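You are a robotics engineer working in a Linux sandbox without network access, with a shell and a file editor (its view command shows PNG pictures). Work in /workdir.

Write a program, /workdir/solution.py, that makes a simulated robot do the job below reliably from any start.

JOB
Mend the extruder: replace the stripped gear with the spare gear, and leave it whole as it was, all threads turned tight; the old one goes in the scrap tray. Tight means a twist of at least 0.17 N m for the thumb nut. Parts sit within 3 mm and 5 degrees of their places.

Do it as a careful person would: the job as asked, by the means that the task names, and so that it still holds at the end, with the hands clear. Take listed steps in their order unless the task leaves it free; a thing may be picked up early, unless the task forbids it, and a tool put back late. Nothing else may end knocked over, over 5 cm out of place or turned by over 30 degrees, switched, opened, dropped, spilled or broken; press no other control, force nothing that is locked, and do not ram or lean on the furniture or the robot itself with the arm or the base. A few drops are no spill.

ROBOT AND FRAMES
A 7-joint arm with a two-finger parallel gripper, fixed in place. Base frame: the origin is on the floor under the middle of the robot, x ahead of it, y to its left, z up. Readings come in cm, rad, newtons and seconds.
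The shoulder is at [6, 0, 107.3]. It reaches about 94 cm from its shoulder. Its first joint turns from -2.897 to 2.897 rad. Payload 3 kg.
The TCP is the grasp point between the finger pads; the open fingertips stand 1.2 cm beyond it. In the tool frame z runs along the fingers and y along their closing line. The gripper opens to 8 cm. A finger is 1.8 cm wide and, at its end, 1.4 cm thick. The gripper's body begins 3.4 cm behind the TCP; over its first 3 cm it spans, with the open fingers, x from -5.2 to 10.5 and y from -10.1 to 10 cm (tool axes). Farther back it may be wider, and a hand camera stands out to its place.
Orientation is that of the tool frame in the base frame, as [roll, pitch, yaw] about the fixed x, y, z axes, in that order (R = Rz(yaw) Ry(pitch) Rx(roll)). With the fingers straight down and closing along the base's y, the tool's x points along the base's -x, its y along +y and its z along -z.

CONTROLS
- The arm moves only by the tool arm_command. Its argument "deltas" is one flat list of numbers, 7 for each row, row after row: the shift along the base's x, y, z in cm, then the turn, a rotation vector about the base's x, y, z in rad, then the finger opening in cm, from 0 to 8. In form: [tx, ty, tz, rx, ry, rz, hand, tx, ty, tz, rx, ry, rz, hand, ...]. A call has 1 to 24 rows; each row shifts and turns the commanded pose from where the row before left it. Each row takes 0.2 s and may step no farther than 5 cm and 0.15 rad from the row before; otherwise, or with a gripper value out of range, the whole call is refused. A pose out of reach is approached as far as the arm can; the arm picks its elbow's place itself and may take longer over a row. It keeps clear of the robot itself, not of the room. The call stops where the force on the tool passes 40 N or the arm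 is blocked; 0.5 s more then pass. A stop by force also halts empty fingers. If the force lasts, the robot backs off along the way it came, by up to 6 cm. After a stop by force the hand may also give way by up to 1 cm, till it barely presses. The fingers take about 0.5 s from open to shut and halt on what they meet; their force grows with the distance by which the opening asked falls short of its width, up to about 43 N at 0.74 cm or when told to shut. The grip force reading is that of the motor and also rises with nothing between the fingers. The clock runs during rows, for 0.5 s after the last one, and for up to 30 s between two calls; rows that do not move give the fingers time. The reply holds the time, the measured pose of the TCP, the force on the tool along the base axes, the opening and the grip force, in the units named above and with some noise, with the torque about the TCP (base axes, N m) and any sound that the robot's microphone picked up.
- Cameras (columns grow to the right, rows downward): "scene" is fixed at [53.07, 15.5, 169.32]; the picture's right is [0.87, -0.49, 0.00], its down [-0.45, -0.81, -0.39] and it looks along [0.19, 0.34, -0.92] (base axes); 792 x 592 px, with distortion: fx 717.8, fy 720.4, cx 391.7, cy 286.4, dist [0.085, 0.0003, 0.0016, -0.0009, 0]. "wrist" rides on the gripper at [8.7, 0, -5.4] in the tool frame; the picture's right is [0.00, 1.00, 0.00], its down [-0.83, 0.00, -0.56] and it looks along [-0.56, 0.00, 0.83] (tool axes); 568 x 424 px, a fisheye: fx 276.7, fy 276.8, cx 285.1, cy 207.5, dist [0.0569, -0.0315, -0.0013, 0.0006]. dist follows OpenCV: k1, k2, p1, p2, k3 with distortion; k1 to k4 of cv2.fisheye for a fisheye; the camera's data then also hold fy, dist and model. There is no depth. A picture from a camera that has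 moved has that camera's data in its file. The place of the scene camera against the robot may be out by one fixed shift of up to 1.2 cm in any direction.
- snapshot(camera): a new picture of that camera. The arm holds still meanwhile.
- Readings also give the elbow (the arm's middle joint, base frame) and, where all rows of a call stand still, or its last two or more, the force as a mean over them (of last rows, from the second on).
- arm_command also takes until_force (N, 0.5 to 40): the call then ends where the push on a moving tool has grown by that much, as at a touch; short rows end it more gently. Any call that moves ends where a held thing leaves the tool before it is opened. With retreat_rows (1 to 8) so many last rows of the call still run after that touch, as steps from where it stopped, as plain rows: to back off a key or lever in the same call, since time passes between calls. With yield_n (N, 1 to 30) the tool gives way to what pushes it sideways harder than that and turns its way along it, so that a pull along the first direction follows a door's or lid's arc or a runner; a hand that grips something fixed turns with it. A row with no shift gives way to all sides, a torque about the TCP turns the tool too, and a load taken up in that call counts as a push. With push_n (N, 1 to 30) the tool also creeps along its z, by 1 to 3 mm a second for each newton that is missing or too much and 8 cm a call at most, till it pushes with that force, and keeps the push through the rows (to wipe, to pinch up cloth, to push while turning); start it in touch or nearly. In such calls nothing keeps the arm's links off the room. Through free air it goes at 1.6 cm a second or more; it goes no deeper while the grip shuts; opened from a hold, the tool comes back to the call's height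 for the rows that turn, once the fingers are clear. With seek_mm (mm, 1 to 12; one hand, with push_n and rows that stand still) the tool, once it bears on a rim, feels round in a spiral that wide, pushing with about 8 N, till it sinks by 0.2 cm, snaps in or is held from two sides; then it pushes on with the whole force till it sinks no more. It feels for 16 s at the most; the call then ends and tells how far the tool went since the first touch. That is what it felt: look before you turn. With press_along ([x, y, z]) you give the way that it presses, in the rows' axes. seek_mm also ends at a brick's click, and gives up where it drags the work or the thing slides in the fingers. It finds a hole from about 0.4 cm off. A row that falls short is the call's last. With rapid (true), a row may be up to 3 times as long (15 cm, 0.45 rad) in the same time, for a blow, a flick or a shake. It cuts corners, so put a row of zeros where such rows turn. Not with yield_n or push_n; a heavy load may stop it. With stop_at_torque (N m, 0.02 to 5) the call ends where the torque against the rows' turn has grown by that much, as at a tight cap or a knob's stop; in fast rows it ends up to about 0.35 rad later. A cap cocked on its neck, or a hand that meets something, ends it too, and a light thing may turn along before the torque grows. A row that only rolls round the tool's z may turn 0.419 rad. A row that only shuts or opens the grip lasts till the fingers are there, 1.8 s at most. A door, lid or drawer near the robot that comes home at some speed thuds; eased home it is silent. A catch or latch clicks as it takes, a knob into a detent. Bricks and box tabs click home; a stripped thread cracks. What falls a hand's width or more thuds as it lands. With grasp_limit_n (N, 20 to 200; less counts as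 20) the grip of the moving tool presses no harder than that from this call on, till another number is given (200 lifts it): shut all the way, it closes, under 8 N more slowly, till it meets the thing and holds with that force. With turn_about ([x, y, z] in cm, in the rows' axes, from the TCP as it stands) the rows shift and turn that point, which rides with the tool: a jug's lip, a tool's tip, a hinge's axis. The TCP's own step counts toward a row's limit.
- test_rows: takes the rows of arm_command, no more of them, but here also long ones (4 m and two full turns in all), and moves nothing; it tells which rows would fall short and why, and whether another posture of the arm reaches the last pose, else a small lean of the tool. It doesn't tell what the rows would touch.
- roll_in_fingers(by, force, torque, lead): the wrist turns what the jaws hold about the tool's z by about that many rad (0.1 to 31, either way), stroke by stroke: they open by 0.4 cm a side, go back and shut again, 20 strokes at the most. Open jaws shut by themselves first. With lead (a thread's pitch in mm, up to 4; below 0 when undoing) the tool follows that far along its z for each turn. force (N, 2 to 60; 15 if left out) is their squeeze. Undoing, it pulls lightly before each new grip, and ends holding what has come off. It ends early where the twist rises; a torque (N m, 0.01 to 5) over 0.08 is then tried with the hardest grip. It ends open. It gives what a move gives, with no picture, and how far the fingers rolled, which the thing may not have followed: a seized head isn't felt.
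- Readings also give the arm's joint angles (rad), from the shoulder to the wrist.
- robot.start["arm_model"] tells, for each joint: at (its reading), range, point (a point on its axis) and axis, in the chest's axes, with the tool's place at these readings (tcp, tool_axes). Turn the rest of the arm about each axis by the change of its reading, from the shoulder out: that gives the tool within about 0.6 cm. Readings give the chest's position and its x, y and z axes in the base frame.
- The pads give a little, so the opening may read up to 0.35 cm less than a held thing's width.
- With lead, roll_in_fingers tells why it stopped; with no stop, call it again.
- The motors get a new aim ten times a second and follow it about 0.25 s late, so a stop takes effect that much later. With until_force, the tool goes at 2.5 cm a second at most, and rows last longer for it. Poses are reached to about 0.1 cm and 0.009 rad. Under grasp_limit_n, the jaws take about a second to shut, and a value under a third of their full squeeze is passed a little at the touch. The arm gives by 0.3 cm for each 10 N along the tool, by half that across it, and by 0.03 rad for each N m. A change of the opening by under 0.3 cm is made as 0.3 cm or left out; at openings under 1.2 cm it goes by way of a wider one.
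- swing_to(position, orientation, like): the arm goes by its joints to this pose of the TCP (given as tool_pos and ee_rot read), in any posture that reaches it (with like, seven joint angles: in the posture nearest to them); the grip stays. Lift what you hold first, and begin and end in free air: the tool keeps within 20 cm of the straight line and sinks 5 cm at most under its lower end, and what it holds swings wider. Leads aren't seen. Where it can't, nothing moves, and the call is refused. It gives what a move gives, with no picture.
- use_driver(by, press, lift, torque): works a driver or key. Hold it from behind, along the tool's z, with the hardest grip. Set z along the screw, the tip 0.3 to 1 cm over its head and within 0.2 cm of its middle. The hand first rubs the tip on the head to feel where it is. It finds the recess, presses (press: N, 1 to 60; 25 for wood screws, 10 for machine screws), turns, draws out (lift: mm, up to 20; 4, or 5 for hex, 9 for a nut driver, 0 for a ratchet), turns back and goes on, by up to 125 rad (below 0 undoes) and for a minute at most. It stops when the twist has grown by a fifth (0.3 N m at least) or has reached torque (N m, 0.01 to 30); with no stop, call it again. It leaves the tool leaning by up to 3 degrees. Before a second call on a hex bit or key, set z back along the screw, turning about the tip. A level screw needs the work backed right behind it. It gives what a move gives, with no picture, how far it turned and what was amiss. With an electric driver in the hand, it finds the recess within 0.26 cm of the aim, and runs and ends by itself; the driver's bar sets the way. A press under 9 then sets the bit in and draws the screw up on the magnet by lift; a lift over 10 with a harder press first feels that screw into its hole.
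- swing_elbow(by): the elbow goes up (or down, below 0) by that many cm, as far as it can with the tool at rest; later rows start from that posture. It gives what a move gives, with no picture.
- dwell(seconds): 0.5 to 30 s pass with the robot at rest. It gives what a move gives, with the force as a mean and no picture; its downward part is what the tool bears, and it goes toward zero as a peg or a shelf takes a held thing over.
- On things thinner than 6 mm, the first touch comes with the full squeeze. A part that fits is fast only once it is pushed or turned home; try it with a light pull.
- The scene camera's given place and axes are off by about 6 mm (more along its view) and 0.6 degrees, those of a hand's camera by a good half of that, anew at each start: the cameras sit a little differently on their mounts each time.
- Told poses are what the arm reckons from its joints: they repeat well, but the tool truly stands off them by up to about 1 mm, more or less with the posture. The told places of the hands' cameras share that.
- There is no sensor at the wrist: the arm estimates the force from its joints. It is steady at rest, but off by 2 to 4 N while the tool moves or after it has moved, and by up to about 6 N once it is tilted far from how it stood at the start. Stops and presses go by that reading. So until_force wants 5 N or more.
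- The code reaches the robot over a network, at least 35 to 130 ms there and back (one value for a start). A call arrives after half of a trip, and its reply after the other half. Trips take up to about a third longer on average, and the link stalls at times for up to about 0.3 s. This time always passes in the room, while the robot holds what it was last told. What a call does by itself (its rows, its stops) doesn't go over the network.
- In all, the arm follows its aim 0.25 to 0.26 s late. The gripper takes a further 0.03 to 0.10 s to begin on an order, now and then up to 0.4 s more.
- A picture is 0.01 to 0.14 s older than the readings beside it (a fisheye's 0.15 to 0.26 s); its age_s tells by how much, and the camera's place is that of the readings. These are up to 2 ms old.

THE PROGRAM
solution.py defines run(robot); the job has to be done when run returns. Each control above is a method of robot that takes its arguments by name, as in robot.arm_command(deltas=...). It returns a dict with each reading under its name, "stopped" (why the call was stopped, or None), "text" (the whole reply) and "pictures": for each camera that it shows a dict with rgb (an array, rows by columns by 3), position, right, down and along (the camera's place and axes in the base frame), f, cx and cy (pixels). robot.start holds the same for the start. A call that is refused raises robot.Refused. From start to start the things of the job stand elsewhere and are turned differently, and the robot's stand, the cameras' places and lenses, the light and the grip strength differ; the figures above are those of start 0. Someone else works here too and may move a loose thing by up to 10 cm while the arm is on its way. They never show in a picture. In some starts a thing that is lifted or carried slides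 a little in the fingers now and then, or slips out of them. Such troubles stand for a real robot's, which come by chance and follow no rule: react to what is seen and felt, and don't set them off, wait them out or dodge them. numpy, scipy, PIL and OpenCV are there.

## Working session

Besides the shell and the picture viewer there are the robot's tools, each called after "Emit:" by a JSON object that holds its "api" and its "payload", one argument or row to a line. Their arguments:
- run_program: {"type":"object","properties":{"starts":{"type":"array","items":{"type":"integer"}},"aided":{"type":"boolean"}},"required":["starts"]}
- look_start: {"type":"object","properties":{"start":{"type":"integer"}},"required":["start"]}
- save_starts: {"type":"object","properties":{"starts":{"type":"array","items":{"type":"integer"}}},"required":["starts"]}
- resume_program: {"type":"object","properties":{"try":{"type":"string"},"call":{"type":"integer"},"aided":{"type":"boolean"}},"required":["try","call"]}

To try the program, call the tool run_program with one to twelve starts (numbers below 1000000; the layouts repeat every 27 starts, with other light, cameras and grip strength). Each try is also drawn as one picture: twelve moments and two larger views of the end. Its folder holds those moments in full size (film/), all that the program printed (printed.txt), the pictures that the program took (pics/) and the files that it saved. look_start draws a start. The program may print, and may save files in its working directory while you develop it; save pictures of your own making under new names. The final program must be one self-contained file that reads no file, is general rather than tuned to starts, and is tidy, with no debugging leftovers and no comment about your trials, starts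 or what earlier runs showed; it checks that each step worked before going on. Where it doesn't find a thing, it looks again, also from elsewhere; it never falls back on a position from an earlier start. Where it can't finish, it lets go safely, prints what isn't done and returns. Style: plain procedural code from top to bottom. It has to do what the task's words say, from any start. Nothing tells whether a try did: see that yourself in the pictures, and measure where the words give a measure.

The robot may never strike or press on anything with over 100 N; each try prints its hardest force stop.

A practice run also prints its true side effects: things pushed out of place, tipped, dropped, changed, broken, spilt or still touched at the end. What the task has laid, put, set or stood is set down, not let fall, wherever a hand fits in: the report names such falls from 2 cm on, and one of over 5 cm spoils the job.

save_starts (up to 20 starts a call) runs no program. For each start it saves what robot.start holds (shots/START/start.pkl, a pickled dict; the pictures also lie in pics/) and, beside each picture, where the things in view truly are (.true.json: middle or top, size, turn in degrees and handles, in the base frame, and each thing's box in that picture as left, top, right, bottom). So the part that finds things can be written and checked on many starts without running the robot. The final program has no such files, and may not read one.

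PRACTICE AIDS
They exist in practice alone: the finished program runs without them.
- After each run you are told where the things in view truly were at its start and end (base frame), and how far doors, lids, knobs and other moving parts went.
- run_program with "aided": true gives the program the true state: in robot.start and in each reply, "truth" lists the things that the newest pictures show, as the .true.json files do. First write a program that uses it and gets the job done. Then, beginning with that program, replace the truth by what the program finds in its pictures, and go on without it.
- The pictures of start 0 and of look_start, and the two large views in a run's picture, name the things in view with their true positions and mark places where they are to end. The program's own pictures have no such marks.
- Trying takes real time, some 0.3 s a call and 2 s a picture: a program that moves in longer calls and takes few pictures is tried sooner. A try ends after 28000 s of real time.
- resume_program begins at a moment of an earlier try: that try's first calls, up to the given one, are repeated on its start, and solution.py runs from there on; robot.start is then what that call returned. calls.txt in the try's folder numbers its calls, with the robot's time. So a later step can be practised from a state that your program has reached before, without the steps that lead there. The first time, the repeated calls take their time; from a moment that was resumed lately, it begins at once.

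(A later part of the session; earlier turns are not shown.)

```bash
cd /workdir && cat src/f_finding.py src/g_handling.py
```

```text
# ---------------------------------------------------------------- finding things

def survey(bearing):
    """Five pictures of the bench round a bearing."""
    rise()
    views = []
    for side, radius, lean in ((0.36, 62, -0.35), (0, 48, -0.2), (-0.36, 62, -0.35), (-0.13, 68, -0.4), (0.13, 68, -0.4)):
        move(polar(radius, bearing + side, 106), bearing + side, lean, rest=3)
        views.append(look())
    return views


def look_round(centre):
    """Four pictures of a place, from all sides."""
    rise()
    views = []
    for turn in (-1.5, -0.1, 1.4, 2.9):
        place = centre[:2] - 2 * unit(bearing_of(centre) + turn)
        radius = np.clip(radius_of(place), 42, 77.5 - 4.5 * np.cos(turn))
        move(polar(radius, bearing_of(place), 92), bearing_of(centre) + turn, -0.2, 8.0, rest=3)
        views.append(look())
    move(polar(min(radius, 72), bearing_of(place), 92), None, 0.0)
    return views


def calibrate(stand):
    """Look at the stand from five sides, and find its pose together with the error of the camera's mount."""
    bearing, shape, views = bearing_of(stand), shape_of("stand"), []
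    for turn, lean, z, back in ((0, -0.2, 96, 1), (-1.25, 0, 92, 1), (0, 0, 92, 0), (1.25, 0, 92, 1), (1.25, -0.2, 96, 2)):
        move(polar(min(radius_of(stand) - back, 77 + 15 * lean), bearing, z), bearing + turn, lean, rest=3)
        views.append(look())
    stand = best_pose(views[::4], "stand", poses_round(stand, 1.8, 0.6), 5)
    both_ways = [fit_pose(views[1:4], "stand", stand + (0, 0, 0, turn), (8, 5))[0] for turn in (0, np.pi)]
    values = [*best_pose(views, "stand", both_ways, 3.5), 0, 0, 0, 0, 0, 0]
    for blurs in ((5, 5, 3.5, 3.5, 2, 2), (3.5, 2, 2, 1.2, 1.2)):
        values, shares = fit(views, shape, lambda view, values: seen_from(view, frame(values[:4]), values[4:]),
                             values, [1, 1, 0, 0.1, 0.3, 0.3, 0.6, 0.006, 0.006, 0.006], blurs)
    if shares.min() < 0.4:
        return []
    state["at"]["stand"], state["mount"] = values[:4], values[4:]
    return views


def get_to_know_bench():
    """Find the stand, calibrate the hand camera on it, and map what is round it."""
    scene = make_view(state["robot"].start["pictures"]["scene"])
    bearings = [bearing_of(pose) for pose, _ in spot([scene], *PATCHES["stand"], SHOULDER, 100)[:1]]
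    bearings += [0.8, 0.1, 1.5, -0.6, -1.3]
    for _ in range(8):
        bearing = bearings.pop(0) if bearings else 0.4
        unfold(bearing)
        views = survey(bearing)
        for stand, score in spot(views, *PATCHES["stand"], polar(68, bearing, TABLE), 35)[:1]:
            if score > 0.25 and abs(wrap(bearing_of(stand) - bearing)) > 0.2:
                bearings.insert(0, bearing_of(stand))
            elif score > 0.25:
                close_views = calibrate(stand)
                if close_views:
                    map_bench(views + close_views, stand)
                if state["edge"]:
                    for name in ("spare gear", "tray"):
                        pick_out(views, name)
                    return
                bearings.insert(0, bearing_of(stand) + 0.05)
    raise Trouble("the extruder was not found")


def is_another(name, pose):
    """Whether a place is that of some other thing."""
    return any(other != name and np.linalg.norm(pose[:2] - place[:2]) < (4.0 if other == "stand" else 1.2)
               for other, place in state["at"].items())


def pick_out(views, name, tried=()):
    """Take the likeliest place of a thing in a survey for its place, until a close look tells."""
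    best = 0.2
    for pose, score in spot(views, *PATCHES[name], state["grid"].mean((0, 1)), 45):
        score -= 0.3 * sum(np.linalg.norm(pose[:2] - place[:2]) < 2 for place in tried)
        on_table = pose[:2] @ state["edge"][0] > state["edge"][1] - 2.5
        if score > best and on_table and radius_of(pose) < 92 and not is_another(name, pose):
            best, state["at"][name] = score, pose


def held_pose(view):
    """Where the held part ought to be when a view is taken."""
    heading = view["hand"][3]
    return np.array([*(view["hand"][:3] - grip_offset(state["held"], heading, state["lean"])), heading - state["hold"]])


def colour_shown(view, name, matrix):
    """How much of a thing's colour a view shows where that is supposed to be."""
    covered = (paint(view, shape_of(name), seen_from(view, matrix)) > 0) & (view["usable"] > 0)
    return likeness(view, PATCHES[name][0])[covered].sum() / max(covered.sum(), 100)


def sight(view, name):
    """Note where a close view shows a thing, at or near its last place. Returns whether it does."""
    last = state["at"][name]
    view = among_others(view, name, max(prism[2] for prism in placed(shape_of(name), last)))
    period, step = TURNS.get(name, (1, 1))
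    for rough in [last] + [pose for pose, _ in spot([view], *PATCHES[name], last, 12)]:
        pose = fit_pose([view], name, rough, (6, 4, 3.5))[0]
        if rough is not last or step < 0.1:
            pose = best_pose([view], name, [pose + (0, 0, 0, turn) for turn in np.arange(0, period, step)], 1.5)
        pose, share = fit_pose([view], name, pose, (2, 2, 1.2, 1.2))
        if share > 0.33 and colour_shown(view, name, frame(pose)) > 0.15 and not is_another(name, pose):
            note(name, pose)
            return True
    return False


def find(name):
    """See a thing from straight above; where it is not at its last place, survey the bench. Returns whether it is seen."""
    tried = []
    for aside in (0.0, 0.15, -0.3, 0.3, None):
        if name in state["at"]:
            last = state["at"][name]
            travel(polar(np.clip(radius_of(last) - 3, 40, 76), bearing_of(last), CARRY), bearing_of(last), 0.0, None)
            if sight(look(), name):
                return True
            tried.append(last)
        if aside is not None:
            centre = state["grid"].mean((0, 1))
            views = survey(bearing_of(centre) + aside)
            map_bench(views, centre)
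            pick_out(views, name, tried)
    if tried:
        state["at"][name] = tried[0]
    return False


def need(name):
    if not find(name):
        raise Trouble(f"the {name} was not found")

# ---------------------------------------------------------------- handling the parts

STROKE = 3.0                   # of the wrist, in turning a nut
THREAD = 0.6                   # how far a nut rises till it is free
LEAD = 0.1 / (2 * np.pi)       # of the nuts' thread, for each rad


def cover_hold():
    """Of the two ways to hold the cover, the one that is easier on the wrist."""
    return wrap(seat_heading("spacer", 0) - state["at"]["stand"][3])


def over_seat(name, hold):
    """Bring the hand over a part's seat, as the hand camera shows that from there."""
    seen = False
    for _ in range(6):
        place = np.array([*seat_of(name)[:2], CARRY])
        heading = bearing_of(place) + hold if "nut" in name else seat_heading(name, hold)
        if seen and np.linalg.norm(place - state["tcp"]) < 0.6:
            return settle(place, heading, 0.0)
        travel(place, heading, 0.0, None if state["held"] else GRIPS[name][2])
        seen = sight(look(), "stand")
        if not seen:
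            need("stand")
    raise Mishap("the extruder does not stay in its place")


def grasp(name, place, widths=None, force=25):
    """From over a part, go down round it and shut the fingers; they have to halt between two widths."""
    least, most = widths or (GRIPS[name][1] - 0.2, GRIPS[name][1] + 0.2)
    heading, lean = state["heading"], state["lean"]
    if feel_to(place[2]):
        raise Mishap(f"the fingers met something on their way to the {name}")
    settle(place, heading, lean)
    set_grip(0, force)
    if not least < state["reading"]["grip_width"] < most:
        raise Mishap(f"the fingers did not get hold of the {name}")
    state["least width"] = least - 0.4


def let_go(name):
    state["held"] = None
    set_grip(GRIPS[name][2])


def nut_stroke(name, angle, turn=0.38, **options):
    """Turn the gripped nut along its thread. Returns why that was stopped, if it was."""
    begin = state["heading"]
    stopped = follow(line(state["aim"] + angle * LEAD * UP, begin + angle, turn=turn), **options)
    state["raised"][name] = np.clip(state["raised"][name] + LEAD * wrap(state["heading"] - begin), 0, THREAD)
    # A nut that is gripped off its middle pulls the hand aside by twice that much in half a turn.
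    state["at"]["stand"][:2] += 0.5 * (state["tcp"] - state["aim"])[:2]
    return stopped


def regrip_nut(name, heading, force):
    opening = GRIPS[name][2] - 0.2
    place = seat_of(name) + (GRIPS[name][0] + state["raised"][name]) * UP
    back = line(place, heading, 0.0, opening, turn=0.38, rest=2)
    stopped = follow(line(opening=opening) + back + [(*back[-1][:3], 0)], grasp_limit_n=force)
    if stopped or abs(state["reading"]["grip_width"] - GRIPS[name][1]) > 0.2:
        raise Mishap(f"the fingers lost the {name}")


def undo_nut(name):
    """Turn the gripped nut, stroke by stroke, until it follows a light pull."""
    first = state["heading"]
    state["loose"].add(name)
    for _ in range(30):
        if nut_stroke(name, STROKE):
            raise Mishap(f"the {name} jammed")
        threaded, before = state["aim"], state["tcp"][2]
        if state["raised"][name] >= THREAD:
            for pull in (0.45, 1.0):
                move(threaded + pull * UP, step=0.2, rest=2)
                if state["tcp"][2] - before < pull - 0.17:
                    break
            else:
                return
            move(threaded)
        regrip_nut(name, first, 30)
    raise Trouble(f"the {name} does not come off")


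def do_up_nut(name):
    """Run the gripped nut down its stud, and turn it until it has twice stood a twist well over that asked.

    The torque reading is noisy, so a stop counts only once the nut has been turned down the whole thread.
    """
    first, firm = state["heading"], 0
    move(state["aim"] - 0.08 * UP)
    for _ in range(40):
        if firm == 0:
            stopped = nut_stroke(name, -STROKE, stop_at_torque=0.25)
        else:
            stopped = nut_stroke(name, -0.8, 0.05, stop_at_torque=0.33)
        if stopped and "torque" not in stopped:
            raise Mishap(f"the {name} jammed")
        firm = firm + 1 if stopped and state["raised"][name] < 0.005 else 0
        if firm == 3:
            return state["loose"].discard(name)
        regrip_nut(name, first, 200 if firm else 30)
    raise Mishap(f"the {name} does not come tight")


def take_off(name):
    over_seat(name, -STROKE / 2 if "nut" in name else cover_hold() if name == "cover" else holds_of(name)[0])
    grasp(name, seat_of(name) + (GRIPS[name][0] + state["raised"][name]) * UP, force=60 if "nut" in name else 30)
    if "nut" in name:
        undo_nut(name)
    state["hold"] = state["heading"] - state["at"]["stand"][3] - state["fitted"].pop(name)
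    state["held"] = name
    if feel_to(CARRY):
        raise Mishap(f"the {name} sticks on its way up")


def lost(name):
    """Count a part as fallen, at its last place."""
    state["fallen"] = state["at"].pop(name)[:3]
    return Mishap(f"the {name} does not stand where the hand can take it")


def pick_up(name):
    if not find(name):
        raise lost(name)
    for _ in range(5):
        plan = plan_grip(name)
        if plan is None:
            raise lost(name)
        place, heading, lean = plan
        if np.linalg.norm(place + 6 * UP - state["tcp"]) < 0.5 and abs(wrap(heading - state["heading"])) < 0.1:
            settle(place + 6 * UP, heading, lean)
            grasp(name, place)
            state.update(held=name, hold=heading - state["at"].pop(name)[3])
            return
        travel(place + 6 * UP, heading, lean, GRIPS[name][2])
        if not sight(look(), name) and not find(name):
            break
    raise lost(name)


def feel_for_table(z, slack):
    """Lower the held part until it touches, which it has to do within some slack over a height of the TCP."""
    if feel_to(z + slack):
        obstacle = [mark(disc(1.5, state["tcp"][:2]), TABLE + 2, "obstacle")]
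        state["heights"] = np.maximum(state["heights"], heights_of(obstacle))
        raise Mishap(f"something lies where the {state['held']} was to be set down")
    feel_to(max(z - 0.8, lowest_height(state["lean"]) - 0.2), 5, 0.13)


def park(name):
    """Set the held part down on bare table."""
    lean = state["lean"] if abs(state["lean"]) > 0.1 else 0.0
    plan = plan_parking(name, lean)
    if plan is None:
        raise Trouble(f"there is no room on the table for the {name}")
    place, heading = plan
    travel(place + 6 * UP, heading, lean, None)
    feel_for_table(place[2], 1.2)
    let_go(name)
    note(name, [*(place - grip_offset(name, heading, lean))[:2], TABLE, heading - state["hold"]])
    move(state["aim"] + 6 * UP, step=2.0, rest=3)
    if not sight(look(), name) and not find(name):
        raise lost(name)


def scrap(name):
    """Lay the held gear in the tray."""
    need("tray")
    plan = plan_scrapping()
    if plan is None:
        raise Trouble("the tray is out of reach")
    place, heading = plan
    travel(place + 6 * UP, heading, 0.0, None)
    tray = state["at"]["tray"]
    if not sight(look(), "tray") or np.linalg.norm(state["at"]["tray"][:2] - tray[:2]) > 0.5:
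        raise Mishap("the tray has moved")
    if feel_to(place[2] + 1.2):
        raise Mishap("the hand does not get down to the tray")
    feel_to(place[2] - 0.3, 5, 0.2)
    let_go(name)
    move(state["aim"] + 6 * UP, step=2.0, rest=3)
    laid = [*place[:2], TABLE + TRAY_FLOOR, heading - state["hold"]]
    pose, share = fit_pose([among_others(look(), name, TABLE + 2.5)], name, laid, (4, 3.5, 2, 2))
    if share < 0.3 or not in_tray(pose):
        state["fallen"] = place
        if locate(name) is None or not in_tray(state["fallen"]):
            raise Mishap(f"the {name} is not in the tray")
    state.update(scrapped=True, fallen=None)


def thread_on(name):
    """From over its seat, feel the held part down its axle or stud, and its teeth into mesh."""
    heading, nut = state["heading"], "nut" in name
    home = seat_of(name) + (GRIPS[name][0] + THREAD * nut) * UP
    tip = TABLE + (11.0 if nut or name == "cover" else 9.8) + GRIPS[name][0]
    misses = [(0, 0), (0.08, 0), (-0.08, 0), (0, 0.08), (0, -0.08), (0.16, 0), (-0.16, 0)]
    turns = [0, 1, -1, 2, -2, 3, -3]
    pitch = 2 * np.pi / (28 if name == "spare gear" else 32)
    feel_to(tip + 0.4)
    while misses and turns:
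        settle(np.array([*(home[:2] + turned(misses[0], heading)), state["aim"][2]]), heading + turns[0] * pitch / 7, 0.0)
        if not feel_to(home[2] - 0.7, 6, 0.25):
            break
        short = state["tcp"][2] - home[2]
        if short < 0.2:
            return turns[0] * pitch / 7
        (turns if "gear" in name and short < 1.3 else misses).pop(0)
        move(np.array([*state["aim"][:2], state["aim"][2] + 0.35]))
    return None


def is_seated(views, name):
    raised = height_on_seat(views, name)
    return raised is not None and raised < 0.5


def put_on(name):
    """Put the held part in its place on the extruder."""
    turn, nut = None, "nut" in name
    if abs(state["lean"]) < 0.1:
        over_seat(name, STROKE / 2 if nut else state["hold"])
        turn = thread_on(name)
    if turn is None:
        feel_to(CARRY, 12)
        park(name)
        raise Mishap(f"the {name} has to be gripped anew")
    state["fitted"][name], state["raised"][name], state["held"] = turn, THREAD * nut, None
    if nut:
        do_up_nut(name)
    let_go(name)
    move(np.array([*state["aim"][:2], CARRY]), step=2.5, rest=3)
    if not nut and not is_seated([look()], name) and not is_seated(look_round(seat_of(name)), name):
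        raise Mishap(f"the {name} does not sit in its place")


def drag_stand(goal):
    """Slide the whole extruder over the table by its cover."""
    if np.linalg.norm(goal[:2] - state["at"]["stand"][:2]) < 0.8:
        return
    over_seat("cover", cover_hold())
    grasp("cover", seat_of("cover") + GRIPS["cover"][0] * UP, force=30)
    move(state["aim"] + (*(goal[:2] - state["at"]["stand"][:2]), 0), step=0.3, rest=2)
    let_go("cover")
    state["at"]["stand"][:2] = goal[:2]
    need("stand")
    if np.linalg.norm(goal[:2] - state["at"]["stand"][:2]) > 0.8:
        raise Mishap("the extruder did not follow the hand")
```

```bash
cd /workdir && cat src/h_fallen.py src/z_run.py; cat dev/wrap.py dev/inject.py dev/sh.sh build.sh
```

```text
# ---------------------------------------------------------------- parts that have fallen
# A fallen part may lie any way up, so its pose is a matrix.

REVERSIBLE = ("cover", "spacer", "bearing")
LEANS = np.array([-1.0, -0.9, -0.75, -0.6, -0.45, -0.3, -0.15, 0.0, 0.15, 0.3, 0.4])


def toothless(name):
    return [(disc(np.linalg.norm(outline, axis=1).mean()) if len(outline) > 60 else outline, *rest)
            for outline, *rest in SHAPES[name]]


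def widest_of(name):
    """The middle of a part's widest prism, and the width of that."""
    outline, low, high, _, _ = max(toothless(name), key=lambda prism: prism[0].max())
    return UP * (low + high) / 2, 2 * outline[:, 1].max()


def tilt_of(name, axis):
    return np.arccos(np.clip(abs(axis[2]) if name in REVERSIBLE else axis[2], -1, 1))


def upright_pose(matrix):
    return np.array([*matrix[:2, 3], TABLE, np.arctan2(matrix[1, 0], matrix[0, 0])])


def lies_over(name, place, half_size):
    pose = state["at"][name]
    return (abs(turned(place[:2] - pose[:2], -pose[3])) < half_size).all()


def in_tray(place):
    return lies_over("tray", place, (4.2, 4.7))


def rested(name, matrix):
    """A pose near the table, with the part's lowest point put on what lies beneath that."""
    corners, matrix = corners_of(SHAPES[name], matrix), matrix.copy()
    lowest = corners[corners[:, 2].argmin()]
    if lowest[2] < TABLE + 2:
        floor = 0.8 if lies_over("stand", lowest, (8.5, 5.0)) else TRAY_FLOOR * in_tray(lowest)
        matrix[2, 3] += TABLE + floor - lowest[2]
    return matrix


def share_of(views, name, matrix, blur):
    """How well a pose suits the three views that it suits best."""
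    return np.sort([compare(view, toothless(name), seen_from(view, matrix), blur)[0] for view in views])[-3:].mean()


def fit_freely(views, name, matrix, blurs, shift=(1, 1, 1), turn=0.4):
    middle = widest_of(name)[0]
    twist = fit(views, toothless(name), lambda view, twist: seen_from(view, matrix @ nudge(twist, middle)),
                np.zeros(6), [*shift, turn, turn, turn / 2 * (name == "cover")], blurs)[0]
    return matrix @ nudge(twist, middle)


def height_on_seat(views, name):
    """How far over its seat the views show a part on its axle or stud; None if they do not show it there."""
    seat = seat_of(name)
    views = [among_others(view, name, seat[2] + 2.5) for view in views]
    matrix = max((frame((*(seat + z * UP), state["at"]["stand"][3])) for z in (0, 0.5, 1, 1.5, 2)),
                 key=lambda matrix: share_of(views, name, matrix, 3.5))
    matrix = fit_freely(views, name, matrix, (3.5, 2, 2), (0.1, 0.1, 0.5), 0.02)
    shown = share_of(views, name, matrix, 2) > 0.35 and max(colour_shown(view, name, matrix) for view in views) > 0.3
    return max(matrix[2, 3] - seat[2], 0) if shown and np.linalg.norm(matrix[:2, 3] - seat[:2]) < 0.4 else None


def unaccounted(view, colour):
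    """A view in which a colour counts only as far as the known things do not account for it."""
    known, alike = among_others(view, None, np.inf)["backdrop"][1::3, 1::3], likeness(view, colour)
    usual = np.bincount(known.ravel(), (alike * view["usable"]).ravel()) / (np.bincount(known.ravel(), view["usable"].ravel()) + 1)
    usual[0] = 0
    return dict(view, **{colour: np.clip(alike - ndimage.maximum_filter(usual[known], 5), 0, 1).astype(np.float32)})


def likely_places(views, name, centre, reach):
    """Rough poses of patches of a part's colour at any height, the likeliest first."""
    colour, _, half_size, rounding = PATCHES[name]
    views, found = [unaccounted(view, colour) for view in views], []
    for z in (0.8, 1.8, 3, 4.5, 6.3, 7.5, 9, 10.5):
        for pose, score in spot(views, colour, z, half_size, rounding, centre, reach):
            cluttered = state["heights"][tuple(cells(pose)[::-1])] > 0
            distance = np.linalg.norm(pose[:2] - centre[:2])
            if radius_of(pose) < 92 and pose[:2] @ state["edge"][0] > state["edge"][1] - 2:
                found.append((pose + (0, 0, z, 0), score - 0.5 * cluttered - 0.2 * distance / reach))
    poses = []
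    for pose, _ in sorted(found, key=lambda found: -found[1]):
        if all(np.linalg.norm((pose - other)[:3] * (1, 1, 0.4)) > 1 + rounding for other in poses):
            poses.append(pose)
    return poses


def fit_fallen(views, name, rough):
    """The pose, any way up, in which a part near a rough place suits the views best; and how well it does."""
    views = [among_others(view, name, max(rough[2], TABLE + 2.5 * in_tray(rough))) for view in views]
    middle = widest_of(name)[0]
    start = frame(rough - (*middle, 0))
    if name == "cover":
        tips = [(0, 0), (0.4, 0), (0.4, np.pi), (0.6, np.pi / 2), (0.6, -np.pi / 2)]
    else:
        tips = [(0, 0), (np.pi, 0)] + [(tilt * np.pi / 4, way * np.pi / 4) for tilt in (1, 2, 3) for way in range(8)]
        start = fit_freely(views, name, start, (8, 6, 5), turn=0)
    starts = [start @ nudge(np.array([0, 0, 0, *(tilt * unit(way + np.pi / 2)), 0]), middle) for tilt, way in tips]
    likeliest = {0, *np.argsort([share_of(views, name, matrix, 3.5) for matrix in starts])[-3:]}
    best = max((fit_freely(views, name, starts[k], (5, 3.5, 3.5, 3.5)) for k in likeliest),
               key=lambda matrix: share_of(views, name, matrix, 3.5))
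    flipped = best @ nudge(np.array([0, 0, 0, 0, np.pi, 0]), middle)
    both_ways = [rested(name, fit_freely(views, name, matrix, (3.5, 2, 2, 2))) for matrix in (best, flipped)]
    return max(((matrix, share_of(views, name, matrix, 2)) for matrix in both_ways), key=lambda fitted: fitted[1])


def make_out(views, name, centre):
    """The pose of a fallen part in the views of a place, or None."""
    best = (None, 0.33)
    for rough in likely_places(views, name, centre, 16)[:6]:
        matrix, share = fit_fallen(views, name, rough)
        in_the_open = not lies_over("stand", matrix[:3, 3], (10.0, 6.5))
        coloured = np.mean([colour_shown(view, name, matrix) for view in views]) > 0.15
        if share > max(best[1], 0.5 * in_the_open) and coloured:
            best = (matrix, share)
        if best[1] > 0.65:
            break
    return best[0]


def locate(name):
    """The pose of the fallen part, sought round its last place and then all over the bench; None if it is on its seat."""
    tried, centre = [], state["grid"].mean((0, 1))
    for aside in (0.0, 0.0, 0.3, -0.3, 0.15, -0.15, 0.0, 0.0):
        place = state["fallen"]
        views = look_round(place)
        raised = height_on_seat(views, name) if np.linalg.norm(place[:2] - seat_of(name)[:2]) < 12 else None
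        if raised is not None:
            state["fitted"][name], state["raised"][name], state["fallen"] = 0.0, raised, None
            return None
        matrix = make_out(views, name, place)
        if matrix is None:
            tried.append(place)
            poses = likely_places(survey(bearing_of(centre) + aside), name, centre, 45) + [seat_of(name), place]
            state["fallen"] = max(poses, key=lambda pose: all(np.linalg.norm(pose[:2] - old[:2]) > 5 for old in tried))[:3]
            continue
        state["fallen"] = matrix[:3, 3]
        if np.linalg.norm(matrix[:2, 3] - place[:2]) < 6:
            return matrix
    raise Trouble(f"the {name} fell and was not found")


def plan_salvage(name, matrix, room, margin):
    """The place, heading, lean and opening for gripping a fallen part, and whether that grip can right it.

    A grip across its width can; any other one serves to take the part to where there is room for that.
    """
    axis, best = matrix[:3, 2], (-np.inf, None)
    by_small_wheel = name in ("stripped gear", "spare gear") and axis[2] > 0.95
    middle, width = (1.6 * UP, GRIPS[name][1]) if by_small_wheel else widest_of(name)
    middle = matrix[:3] @ (*middle, 1)
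    shifts, depths = np.reshape(np.meshgrid([-6.2, -3, 0, 3, 6.2] if name == "cover" else [0], np.arange(-0.4, 0.7, 0.1)), (2, -1))
    tips = middle + shifts[:, None] * matrix[:3, 0] - depths[:, None] * UP
    for heading in np.arange(0, 2 * np.pi, np.pi / 24):
        closing = tool_axes(heading)[:, 1]
        skew = abs(matrix[:3, 0 if name == "cover" else 2] @ closing)
        across = skew < 0.3
        ends = np.array([-width, width]) / 2 if across else (corners_of(SHAPES[name], matrix) - middle) @ closing
        for lean in LEANS if np.ptp(ends) < 6.5 else ():
            axes = tool_axes(heading, lean)
            tilt = min(tilt_of(name, tool_axes(0, other) @ axes.T @ axis) for other in LEANS[1:]) if across else np.pi
            places = tips - 1.2 * axes[:, 2] + closing * (ends.min() + ends.max()) / 2
            bite = depths + 0.45 * abs(axis[2]) + 0.6 * abs(np.sin(lean))
            for gap in (1.4, 0.8):
                free = clearance(room, places - 0.1 * UP, heading, lean, np.ptp(ends) + gap)
                score = (np.minimum(free, 1.5) + gap + 2 * np.minimum(bite, 0.7) - 4 * tilt
                         - 4 * skew * np.sqrt(abs(1 - skew ** 2)) - 0.5 * abs(lean) - 0.1 * abs(shifts))
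                score[(free < margin) | (bite < 0.25) | ~within_reach(places, heading, lean)] = -np.inf
                if score.max() > best[0]:
                    best = (score.max(), (places[score.argmax()], heading, lean, np.ptp(ends) + gap, across))
    return best[1]


def salvage(name, matrix):
    """Take a fallen part up from wherever it lies.

    The map errs on the high side, so where it leaves no room the hand feels its way into less.
    """
    clear_map(name, upright_pose(matrix))
    for tallest, margin in ((np.inf, 0.4), (7, 0.4), (7, -0.6), (2, -0.6)):
        plan = plan_salvage(name, matrix, free_room(name, headroom=0, tallest=tallest), margin)
        if plan:
            break
    else:
        raise Trouble(f"the hand cannot get at the fallen {name}")
    place, heading, lean, opening, across = plan
    travel(np.array([*place[:2], max(place[2] + 3, CARRY - 1)]), heading, lean, opening)
    grasp(name, place, (GRIPS[name][1] - 0.5 if across else 0.6, opening - 0.3))
    axes = tool_axes(heading, lean)
    state.update(held=name, hold=0.0, rightable=across)
    state["in hand"] = np.c_[axes.T @ matrix[:3, :3], axes.T @ (matrix[:3, 3] - place)]
    if feel_to(max(place[2] + 3, CARRY), 12):
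        raise Mishap(f"the {name} sticks on its way up")


def lay_down(name):
    """Set the salvaged part down on bare table, as nearly upright as the grip and the hand's lean allow."""
    def touch_height(lean):
        return TABLE - corners_of(SHAPES[name], tool_axes(0, lean) @ state["in hand"])[:, 2].min()

    def cost(lean):
        gap = max(lowest_height(lean) - touch_height(lean), 0)
        tilt = tilt_of(name, tool_axes(0, lean) @ state["in hand"][:, 2]) if state["rightable"] else abs(lean - state["lean"])
        return tilt + 0.2 * gap + 9 * (gap > 1.5)

    for lean in sorted(LEANS, key=cost):
        plan = plan_parking(name, lean, (tool_axes(0, lean) @ state["in hand"])[0, 3])
        if plan:
            break
    else:
        raise Trouble(f"there is no room on the table for the {name}")
    place, heading = plan
    height = max(touch_height(lean), lowest_height(lean))
    travel(np.array([*place[:2], height + 4]), heading, lean, None)
    feel_for_table(height, 1.5)
    state["held"], state["fallen"] = None, place + tool_axes(heading, lean) @ state["in hand"][:, 3]
    set_grip(min(state["reading"]["grip_width"] + 2.0, 8.0))
    rise()


def retrieve(name):
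    """Find a part that has fallen, and see to it that it stands upright on bare table."""
    for _ in range(8):
        salvaged = state["held"]
        if salvaged:
            lay_down(name)
        matrix = locate(name)
        if matrix is None:
            take_off(name)
            return park(name)
        if salvaged and tilt_of(name, matrix[:3, 2]) < 0.2 and matrix[2, 3] < TABLE + 2:
            state["fallen"] = None
            return note(name, upright_pose(matrix))
        salvage(name, matrix)
    raise Trouble(f"the {name} does not stand upright")


# ---------------------------------------------------------------- the job

IN_THE_WAY = ["first nut", "second nut", "cover", "spacer", "bearing", "drive gear"]


def begin(robot):
    state.clear()
    state.update(robot=robot, mount=np.zeros(6), opening=8.0, held=None, fallen=None, edge=None, at={},
                 loose=set(), scrapped=False)
    state["fitted"] = {name: 0.0 for name in SEATS if name != "spare gear"}
    state["raised"] = {name: 0.0 for name in SEATS}
    take_reading(robot.start)
    aim_from_reading()
    camera = robot.start["pictures"]["wrist"]
    state["camera place"] = (np.array(camera["position"]) - state["tcp"]) @ state["tcp axes"]
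    state["camera axes"] = np.array([camera["right"], camera["down"], camera["along"]]) @ state["tcp axes"]


def recover():
    """After a mishap, see what the hand still holds and get it clear."""
    if has_slipped():
        state["held"], state["fallen"] = None, state["tcp"].copy()
    if not state["held"] and state["opening"] == 0:
        set_grip(min(state["reading"]["grip_width"] + 1.2, 8))
    feel_to(max(CARRY, state["aim"][2]), 15)


def persist(step, *arguments):
    """Do a step, beginning it again after any mishap."""
    for attempt in range(9):
        try:
            if attempt:
                recover()
            return step(*arguments)
        except Mishap as mishap:
            print(f"Trying again: {mishap}.")
    raise Trouble("the same step went wrong again and again")


def bring(name, deliver):
    """Take a part from wherever it is, and deliver it."""
    if state["fallen"] is not None:
        retrieve(name)
        if deliver is park:
            return
    if name in state["fitted"]:
        take_off(name)
    elif state["held"] != name:
        pick_up(name)
    deliver(name)


def get_ready():
    """Find the things, and bring the spare gear and the extruder into easy reach."""
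    persist(get_to_know_bench)
    persist(need, "tray")
    persist(need, "spare gear")
    home = state["home"] = state["at"]["stand"].copy()
    too_far = max(radius_of(seat_of(name)) for name in ("first nut", "second nut")) - 79.0
    working_place = polar(radius_of(home) - max(too_far, 0), bearing_of(home), TABLE)
    state["at"]["stand"][:3] = working_place
    plan = plan_grip("spare gear")
    state["at"]["stand"][:3] = home[:3]
    if plan is None or plan[2]:
        persist(bring, "spare gear", park)
    persist(drag_stand, working_place)


def get_rid_of_stripped_gear():
    """Scrap the stripped gear; should it get out of the hand's reach on its way, the extruder is built up all the same."""
    try:
        persist(bring, "stripped gear", scrap)
    except Trouble as trouble:
        if state["held"] or state["fallen"] is None:
            raise
        print(f"Going on, although {trouble}.")
        state["scrapped"], state["fallen"] = in_tray(state["fallen"]), None


def mend():
    get_ready()
    for name in IN_THE_WAY:
        persist(bring, name, park)
    get_rid_of_stripped_gear()
    for name in ["spare gear", *reversed(IN_THE_WAY)]:
        persist(bring, name, put_on)
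    persist(drag_stand, state["home"])
    follow(line(polar(55, bearing_of(state["home"]), 104), bearing_of(state["home"]), 0.0))


def stand_down():
    """Put down whatever the hand holds, and get it clear."""
    recover()
    if state["held"]:
        (park if state["fallen"] is None else lay_down)(state["held"])
    rise()


def run(robot):
    begin(robot)
    try:
        mend()
    except (Trouble, Mishap) as trouble:
        print(f"Giving up: {trouble}.")
        try:
            persist(stand_down)
        except Trouble as trouble:
            print(f"The hand is not clear: {trouble}.")
    left = [] if state["scrapped"] else ["the stripped gear is not in the tray"]
    left += [f"the {name} is not fitted" for name in ["spare gear", *IN_THE_WAY] if name not in state["fitted"]]
    left += [f"the {name} is not tight" for name in state["loose"]]
    print("Not done: " + "; ".join(left) + "." if left else "The extruder is mended.")

# ======== dev wrapper
import pickle as _pk, time as _time, traceback as _tb, sys as _sys, copy as _copy
LOG = []; _out = []
NM = {'first nut': 'thumb nut', 'second nut': 'thumb nut', 'cover': 'gear cover', 'spacer': 'axle spacer', 'bearing': 'thrust bearing', 'tray': 'scrap tray', 'stand': 'extruder stand'}
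def _stack():
    f = _sys._getframe(2); names = []
    while f:
        n = f.f_code.co_name
        if n in globals() and not n.startswith('_') and n not in ('run', 'mend', 'follow', 'bring', 'persist'): names.append(n + (':' + f.f_locals['name'] if isinstance(f.f_locals.get('name'), str) and n in ('take_off', 'pick_up', 'park', 'scrap', 'put_on', 'find') else ''))
        f = f.f_back
    return '/'.join(names[::-1])
def _say(*a):
    _out.append('%d %.0fs ' % (len(LOG) - 1, state['reading']['time_s']) + ' '.join(str(x) for x in a))
def _snap_state():
    return _copy.deepcopy({k: v for k, v in state.items() if k not in ('robot', 'reading', 'grid', 'heights')})
class Proxy:
    def __init__(s, robot):
        s._r = robot; s.start = robot.start; s.Refused = robot.Refused; LOG.append(('start', robot.start)); s.truth = robot.start.get('truth', [])
    def __getattr__(s, name):
        f = getattr(s._r, name)
        def call(**kw):
            r = f(**kw)
            q = dict(r); q['call'] = (name, kw); q.pop('text', None)
            if name == 'snapshot':
                q['state'] = _snap_state()
                q['pictures'] = {c: dict(p, rgb=cv2.imencode('.png', p['rgb'])[1]) for c, p in r['pictures'].items()}
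            for k in ('chest position', 'chest axes'): q.pop(k, None)
            LOG.append((_stack(), q))
            if r.get('truth'): s.truth = r['truth']
            odd = {k: v for k, v in r.items() if k not in _KNOWN and not k.startswith('stopped in')}
            if odd or (r.get('stopped') and 'as was asked' not in r['stopped'] and 'amount asked' not in r['stopped']): _say('!!', LOG[-1][0], r.get('stopped'), odd)
            return r
        return call
_KNOWN = ['stopped', 'text', 'time_s', 'tool_pos', 'ee_rot', 'ft_force', 'torque', 'grip_width', 'finger_force', 'joint angles', 'elbow', "joints allow a turn about the tool's z of", 'chest position', 'chest axes', 'truth', 'pictures', 'mean force', 'stops so far', 'taken']
def truth(name, near=None):
    T = [t for t in state['robot'].truth if t['name'] == NM.get(name, name) and 'centre' in t]
    if not T: return None
    t = min(T, key=lambda t: 0 if near is None else np.linalg.norm(np.array(t['centre'][:2]) - near[:2]))
    return np.array([*t['centre'][:2], t['foot_top_z'][0], np.radians(t['yaw']), t.get('tilt', 0)])
def _spy(fn, after):
    f = globals()[fn]
    def _w(*a, **k):
        r = f(*a, **k); after(r, *a, **k); return r
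    globals()[fn] = _w
_last = {}
def _a_fit(r, views, name, guess, blurs, *a): _last['share'] = r[1]
def _a_sight(r, view, name):
    p = state['at'][name]; t = truth(name, p)
    e = '' if t is None else 'err %s yaw %.1f tilt %s' % (turned(p[:2] - t[:2], -view['hand'][3]).round(2), np.degrees(wrap(p[3] - t[3], TURNS.get(name, (1e-9,))[0])), t[4])
    _say('sight', name, 'OK' if r else 'FAILED', 'z %.0f share %.2f' % (view['hand'][2], _last['share']), p.round(2), e)
_spy('fit_pose', _a_fit); _spy('sight', _a_sight)
def _tt(name, near):
    T = [t for t in state['robot'].truth if t['name'] == NM.get(name, name) and 'centre' in t]
    if not T: return ''
    t = min(T, key=lambda t: np.linalg.norm(np.array(t['centre'][:2]) - near[:2])); return 'TRUE %s foot %s tilt %s' % (t['centre'], t['foot_top_z'][0], t.get('tilt'))
def _a_share(r, *a): _last['sh'] = r
_spy('share_of', _a_share)
_spy('height_on_seat', lambda r, v, name: _say('onseat', name, len(v), r if r is None else round(r, 2), 'share %.2f' % _last['sh'], _tt(name, seat_of(name))))
_spy('fit_fallen', lambda r, v, name, p: _say('fallen?', name, p.round(1), '->', (r[0] @ (*widest_of(name)[0], 1))[:3].round(1), 'tilt %.0f share %.2f' % (np.degrees(np.arccos(r[0][2, 2])), r[1]), _tt(name, p)))
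_spy('plan_salvage', lambda r, name, m, room, margin: _say('salvage', name, margin, r and (r[0].round(1), np.round(r[1:], 2))))
_spy('calibrate', lambda r, s: _say('calib', len(r), (state['mount'] * [1, 1, 1, 1e3, 1e3, 1e3]).round(2)))
_spy('feel_to', lambda r, z, *a: r and _say('touch', _stack(), 'goal %.2f' % z, state['tcp'], state['reading']['ft_force']))
_spy('plan_parking', lambda r, *a: _say('parking', a[0], r and (r[0].round(1), '%.2f lean %.2f' % (r[1], a[1]))))
for _n in ('take_off', 'pick_up', 'park', 'scrap', 'put_on', 'undo_nut', 'do_up_nut', 'thread_on', 'retrieve', 'lay_down'):
    _spy(_n, lambda r, name, _n=_n: _say('done', _n, name, r if r is not None else '', state['tcp'], 'share %.2f' % _last['share'] if _n == 'scrap' else ''))
_print = print
def print(*a):
    _say('>>', *a); _print(*a)
_run = run
def run(robot):
    np.set_printoptions(precision=2, suppress=True, linewidth=200)
    t0 = _time.time()
    try:
        _run(Proxy(robot))
    finally:
        _pk.dump(LOG, open('log.pkl', 'wb')); open('trace.txt', 'w').write('\n'.join(_out) + '\n')
        _print('real %.0f cpu %.0f sim %.0f calls %d' % (_time.time() - t0, _time.process_time(), state['reading']['time_s'], len(LOG)))

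# ======== injected slips
_follow = follow
_inj = {'rng': None, 'held': None, 'left': np.inf}
def follow(waypoints, **options):
    if _inj['rng'] is None and abs(state['mount'][0]) > 0: _inj['rng'] = np.random.default_rng(int(abs(state['mount'][0]) * 1e6))
    if state['held'] != _inj['held']:
        _inj['held'] = state['held']; rng = _inj['rng']
        small = state['held'] in ('first nut', 'second nut', 'spacer', 'bearing')
        _inj['left'] = rng.uniform(0, 26) if state['held'] and state['fallen'] is None and rng.random() < (0.45 if small else 0.35) else np.inf
    if state['held'] and np.isfinite(_inj['left']):
        p = state['aim']
        for k, w in enumerate(waypoints):
            _inj['left'] -= np.linalg.norm(w[0] - p) * (1 if w[0][2] > 87 else 0.3); p = w[0]
            if _inj['left'] < 0:
                _inj['left'] = np.inf
                if k and _follow(waypoints[:k], **options): return 'x'
                name, state['held'] = state['held'], None
                _follow([(*w[:3], min(state['reading']['grip_width'] + 1.6, 8))] * 4); _follow([(*w[:3], 0)])
                state['held'] = name
                s = state['at']['stand']; _say('>> INJECT', name, turned(p[:2] - s[:2], -s[3]).round(1), 'z %.1f' % p[2])
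                if has_slipped(): raise Mishap('slip')
                return _follow(waypoints[k:], **options)
    return _follow(waypoints, **options)
_print2 = print
def print(*a):
    _say('>>', *a)
    if not a[0].startswith('Trying'): _print(*a)
#!/bin/bash
# sh.sh run [first] [count]: the recovery lines of a trace
grep -E '>>|!!|salvage|fallen\?|onseat.* 4 |done lay_down|touch.*(salvage|lay_down)' /workdir/runs/$1/trace.txt | grep -v 'salvage.* None$' | sed -E 's/array\(//g; s/np.float64//g; s/  +/ /g; s/Trying again: //; s/ foot [0-9.]+//; s/the commanded pose is now the measured one//' | tail -n +${2:-1} | head -${3:-40} | cut -c1-170
#!/bin/bash
# build.sh [experiment file]  -> solution.py with dev wrapper;  build.sh final -> clean
cd /workdir
if [ "$1" = final ]; then cat src/*.py > solution.py
elif [ -n "$1" ]; then cat src/[a-y]_*.py "$@" dev/wrap.py > solution.py
else cat src/*.py dev/wrap.py > solution.py; fi
python3 -m py_compile solution.py && wc -l solution.py
```

```bash
cd /workdir; ls dev; ls runs | tail -60
```

```text
bench.py
calls.py
cam.py
data.py
e1.py
e10.py
e11.py
e12.py
e13.py
e2.py
e3.py
e4.py
e5.py
e6.py
e7.py
e8.py
e9.py
env.py
fk.py
h.py
inject.py
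l.py
lib0.py
lib1.py
mkb.py
mkl.py
mont.py
r12.sh
s1.py
sh.sh
t10.py
t11.py
t12.py
t13.py
t14.py
t15.py
t16.py
t17.py
t18.py
t19.py
t2.py
t20.py
t3.py
t4.py
t5.py
t6.py
t7.py
t8.py
t9.py
t_edge.py
wrap.py
015_start61
015_start64
015_start66
015_start70
015_start73
015_start76
016_start100
016_start102
016_start82
016_start84
016_start87
016_start88
016_start89
016_start91
016_start92
016_start93
016_start96
016_start97
017_start82
017_start88
017_start97
018_start108
018_start110
018_start112
018_start113
018_start117
018_start121
018_start122
018_start125
018_start126
018_start128
018_start131
018_start134
020_start110
020_start137
020_start218
020_start299
020_start32
020_start326
021_start110
021_start218
022_start110
022_start218
023_start110
023_start2
023_start218
024_start110
025_start110
026_start135
026_start136
026_start139
026_start141
026_start142
026_start144
026_start145
026_start147
026_start150
026_start151
026_start154
026_start218
```

```bash
cd /workdir && for s in 218 141; do echo == $s; dev/sh.sh 026_start$s 1 45; done
```

```text
== 218
2 6s !! get_ready/get_to_know_bench/unfold None {'would fall short': "row 1 (row 1: the arm would meet the robot's body; short by 25.6 cm and 0.0 rad; another posture of 
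104 233s >> INJECT first nut [ -6.8 -14.9] z 81.6
104 233s >> slip.
116 258s fallen? first nut [ 9.2 67.6 76.8 0. ] -> [ 9.2 67.6 76.9] tilt 1 share 0.96 TRUE [9.2, 67.6, 76.7] tilt 0
116 258s salvage first nut 0.4 ([ 9.2, 67.6, 77.8]), [1.44, 0. , 3.76, 1. ]))
136 306s touch retrieve/lay_down/feel_for_table goal 77.16 [ 5.14 69.53 77.8 ] [-0.6, 0.7, 1.9]
138 310s done lay_down first nut [ 5.23 69.47 90.98] 
147 326s fallen? first nut [ 5.2 69.5 76.8 0. ] -> [ 5.1 69.6 76.9] tilt 0 share 0.96 TRUE [5.1, 69.6, 76.7] tilt 0
189 437s !! park:second nut/travel/move None {'heard': 'thud'}
190 440s >> INJECT second nut [12.5 -0.8] z 91.0
190 440s >> slip.
201 457s onseat second nut 4 None share -0.47 TRUE [32.0, 66.4, 76.7] tilt 0
201 457s fallen? second nut [32.1 66.5 76.8 0. ] -> [32. 66.4 76.9] tilt 2 share 0.93 TRUE [32.0, 66.4, 76.7] tilt 0
201 457s salvage second nut 0.4 ([32.2, 66. , 78.4]), [2.23, 0.4 , 3.76, 1. ]))
221 506s touch retrieve/lay_down/feel_for_table goal 77.63 [33.02 55.62 78.45] [1.3, 0.1, 1.8]
223 509s done lay_down second nut [32.95 55.52 91. ] 
232 526s fallen? second nut [32.9 56. 76.8 0. ] -> [32.9 56.1 76.9] tilt 1 share 0.96 TRUE [32.9, 56.1, 76.7] tilt 0
246 552s >> INJECT cover [ 0.8 -3. ] z 91.0
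246 552s >> slip.
257 572s onseat cover 4 None share -0.61 TRUE [16.7, 66.2, 76.4] tilt 180
257 572s fallen? cover [16.7 66.2 76.8 2.3] -> [16.6 66.2 76.4] tilt 0 share 0.86 TRUE [16.7, 66.2, 76.4] tilt 180
267 602s onseat cover 4 None share -0.46 TRUE [16.7, 66.2, 76.4] tilt 180
267 602s fallen? cover [16.6 66.2 76.8 2.3] -> [16.6 66.2 76.4] tilt 0 share 0.88 TRUE [16.7, 66.2, 76.4] tilt 180
267 602s salvage cover 0.4 ([21. , 61.2, 77.6]), [2.09, 0.4 , 4.4 , 1. ]))
288 658s touch retrieve/lay_down/feel_for_table goal 77.42 [22.79 54.95 77.69] [-0.4, 0.0, 2.2]
290 661s done lay_down cover [22.78 54.89 90.97] 
299 676s fallen? cover [28.1 60.1 76.8 0.8] -> [27.9 59.9 76.4] tilt 180 share 0.87 TRUE [27.9, 59.9, 76.4] tilt 179
360 794s !! park:drive gear/travel/move None {'heard': 'thud'}
361 798s >> INJECT drive gear [-2.2 -9.4] z 91.0
361 798s >> slip.
372 815s onseat drive gear 4 None share -0.56 TRUE [26.0, 72.6, 82.8] tilt 0
372 815s fallen? drive gear [ 9.9 72.7 76.8 0. ] -> [ 9.7 72.5 77. ] tilt 179 share 0.93 TRUE [26.0, 72.6, 82.8] tilt 0
382 839s fallen? drive gear [ 9.7 72.5 76.8 0. ] -> [ 9.8 72.5 77. ] tilt 179 share 0.94 TRUE [26.0, 72.6, 82.8] tilt 0
382 839s salvage drive gear 0.4 ([ 9.6, 72.4, 78. ]), [0.13, 0.15, 6.18, 1. ]))
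404 895s touch retrieve/lay_down/feel_for_table goal 78.69 [31.77 46.52 79.03] [-0.1, 3.3, 0.5]
406 898s done lay_down drive gear [31.77 46.51 91.05] 
415 915s fallen? drive gear [32.8 43. 76.8 0. ] -> [32.6 42.9 77. ] tilt 180 share 0.93 TRUE [26.0, 72.6, 82.8] tilt 0
415 915s salvage drive gear 0.4 ([32.9, 43.3, 78. ]), [4.19, 0.4 , 6.18, 1. ]))
435 961s touch retrieve/lay_down/feel_for_table goal 78.69 [31.79 46.48 79.16] [0.7, 3.8, 1.1]
437 963s done lay_down drive gear [31.8 46.44 91.01] 
446 980s fallen? drive gear [30.8 49.9 77.8 0. ] -> [30.9 49.8 77.5] tilt 0 share 0.91 TRUE [26.0, 72.6, 82.8] tilt 0
470 1022s >> the tray has moved.
567 1184s onseat drive gear 4 0 share 0.58 TRUE [26.0, 72.6, 82.8] tilt 0
596 1232s >> INJECT bearing [ 2.5 -0. ] z 87.3
596 1232s >> slip.
== 141
192 438s >> INJECT bearing [ 2.5 -0. ] z 90.5
192 438s >> slip.
203 455s onseat bearing 4 0.06 share 0.83 TRUE [54.1, 48.4, 84.5] tilt 0
241 530s >> INJECT drive gear [ 1.9 -8. ] z 91.0
241 530s >> slip.
252 546s onseat drive gear 4 None share -0.21 TRUE [51.0, 41.0, 77.2] tilt 0
252 546s fallen? drive gear [51. 41.2 77.8 0. ] -> [51. 41. 77.6] tilt 5 share 0.83 TRUE [51.0, 41.0, 77.2] tilt 0
252 546s salvage drive gear 0.4 ([51.1, 40.5, 78.6]), [1.7 , 0.4 , 6.18, 1. ]))
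272 592s touch retrieve/lay_down/feel_for_table goal 77.76 [56.34 32.14 78.64] [-0.4, 1.2, 1.5]
274 594s done lay_down drive gear [56.3 32.09 90.99] 
284 613s fallen? drive gear [56.1 32.4 77.8 0. ] -> [56. 32.4 77.5] tilt 3 share 0.84 TRUE [56.0, 32.4, 77.2] tilt 0
398 812s >> INJECT bearing [2.8 2.9] z 91.0
398 812s >> slip.
409 828s onseat bearing 4 None share 0.21 TRUE [48.6, 57.8, 76.4] tilt 180
409 828s fallen? bearing [48.5 57.7 76.8 0. ] -> [48.5 57.7 76.5] tilt 2 share 0.95 TRUE [48.6, 57.8, 76.4] tilt 180
419 851s onseat bearing 4 None share -0.29 TRUE [48.6, 57.8, 76.4] tilt 180
419 851s fallen? bearing [48.5 57.8 76.8 0. ] -> [48.6 57.8 76.5] tilt 2 share 0.96 TRUE [48.6, 57.8, 76.4] tilt 180
419 851s salvage bearing 0.4 ([48.2, 58.1, 77.6]), [5.5, 0.4, 3.6, 1. ]))
443 910s done lay_down bearing [54.91 31.91 90.97] 
452 927s fallen? bearing [55.1 32.4 76.8 0. ] -> [55. 32.5 76.5] tilt 4 share 0.86 TRUE [55.0, 32.4, 76.4] tilt 180
479 972s >> INJECT bearing [2.5 0. ] z 90.0
479 972s >> slip.
490 989s onseat bearing 4 0.07 share 0.83 TRUE [54.1, 48.4, 84.5] tilt 180
505 1017s >> INJECT bearing [ 3.4 -5.6] z 91.0
505 1017s >> slip.
516 1034s onseat bearing 4 None share 0.30 TRUE [55.6, 44.4, 90.1] tilt 180
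516 1034s fallen? bearing [56.9 30.7 76.8 0. ] -> [56.9 30.7 76.5] tilt 2 share 0.85 TRUE [55.6, 44.4, 90.1] tilt 180
526 1056s fallen? bearing [56.9 30.7 76.8 0. ] -> [56.9 30.7 76.5] tilt 4 share 0.84 TRUE [55.6, 44.4, 90.1] tilt 180
526 1056s salvage bearing 0.4 ([57.2, 31. , 77.6]), [3.8, 0.3, 3.6, 1. ]))
549 1105s done lay_down bearing [54.97 31.93 91.01] 
558 1122s fallen? bearing [55.1 32.4 76.8 0. ] -> [55.1 32.6 77. ] tilt 33 share 0.76 TRUE [55.1, 32.5, 76.4] tilt 180
558 1122s salvage bearing 0.4 ([55.3, 32.5, 77.9]), [ 6.02, -0.15, 3.6 , 1. ]))
581 1174s touch retrieve/lay_down/feel_for_table goal 77.45 [57.35 31.25 78.01] [-1.0, 1.2, 0.5]
583 1177s done lay_down bearing [57.3 31.2 91.01] 
593 1197s fallen? bearing [58.3 31.7 76.8 0. ] -> [58.3 31.6 76.5] tilt 5 share 0.85 TRUE [58.3, 31.5, 76.4] tilt 180
650 1281s !! put_on:spacer/over_seat/travel/move None {'heard': 'thud'}
651 1284s >> INJECT spacer [ 10.4 -16.5] z 91.0
651 1284s >> slip.
662 1302s fallen? spacer [68.9 27.8 76.8 0. ] -> [69. 27.9 76.7] tilt 92 share 0.92 TRUE [69.0, 28.0, 76.6] tilt 90
672 1324s fallen? spacer [69.1 28.1 76.8 0. ] -> [69. 28. 76.7] tilt 87 share 0.94 TRUE [69.0, 28.0, 76.6] tilt 90
672 1324s salvage spacer 0.4 ([68.8, 27.6, 77.6]), [1.05, 0.4 , 2.8 , 1. ]))
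693 1367s !! retrieve/lay_down/feel_for_table/feel_to None {'the forearm leant on something, up to 14 N': ''}
694 1370s !! retrieve/lay_down/set_grip None {'the forearm leant on something, up to 14 N': ''}
695 1371s !! retrieve/lay_down/rise/move None {'the forearm leant on something, up to 7 N': ''}
695 1373s done lay_down spacer [67.6 35.56 90.96] 
```

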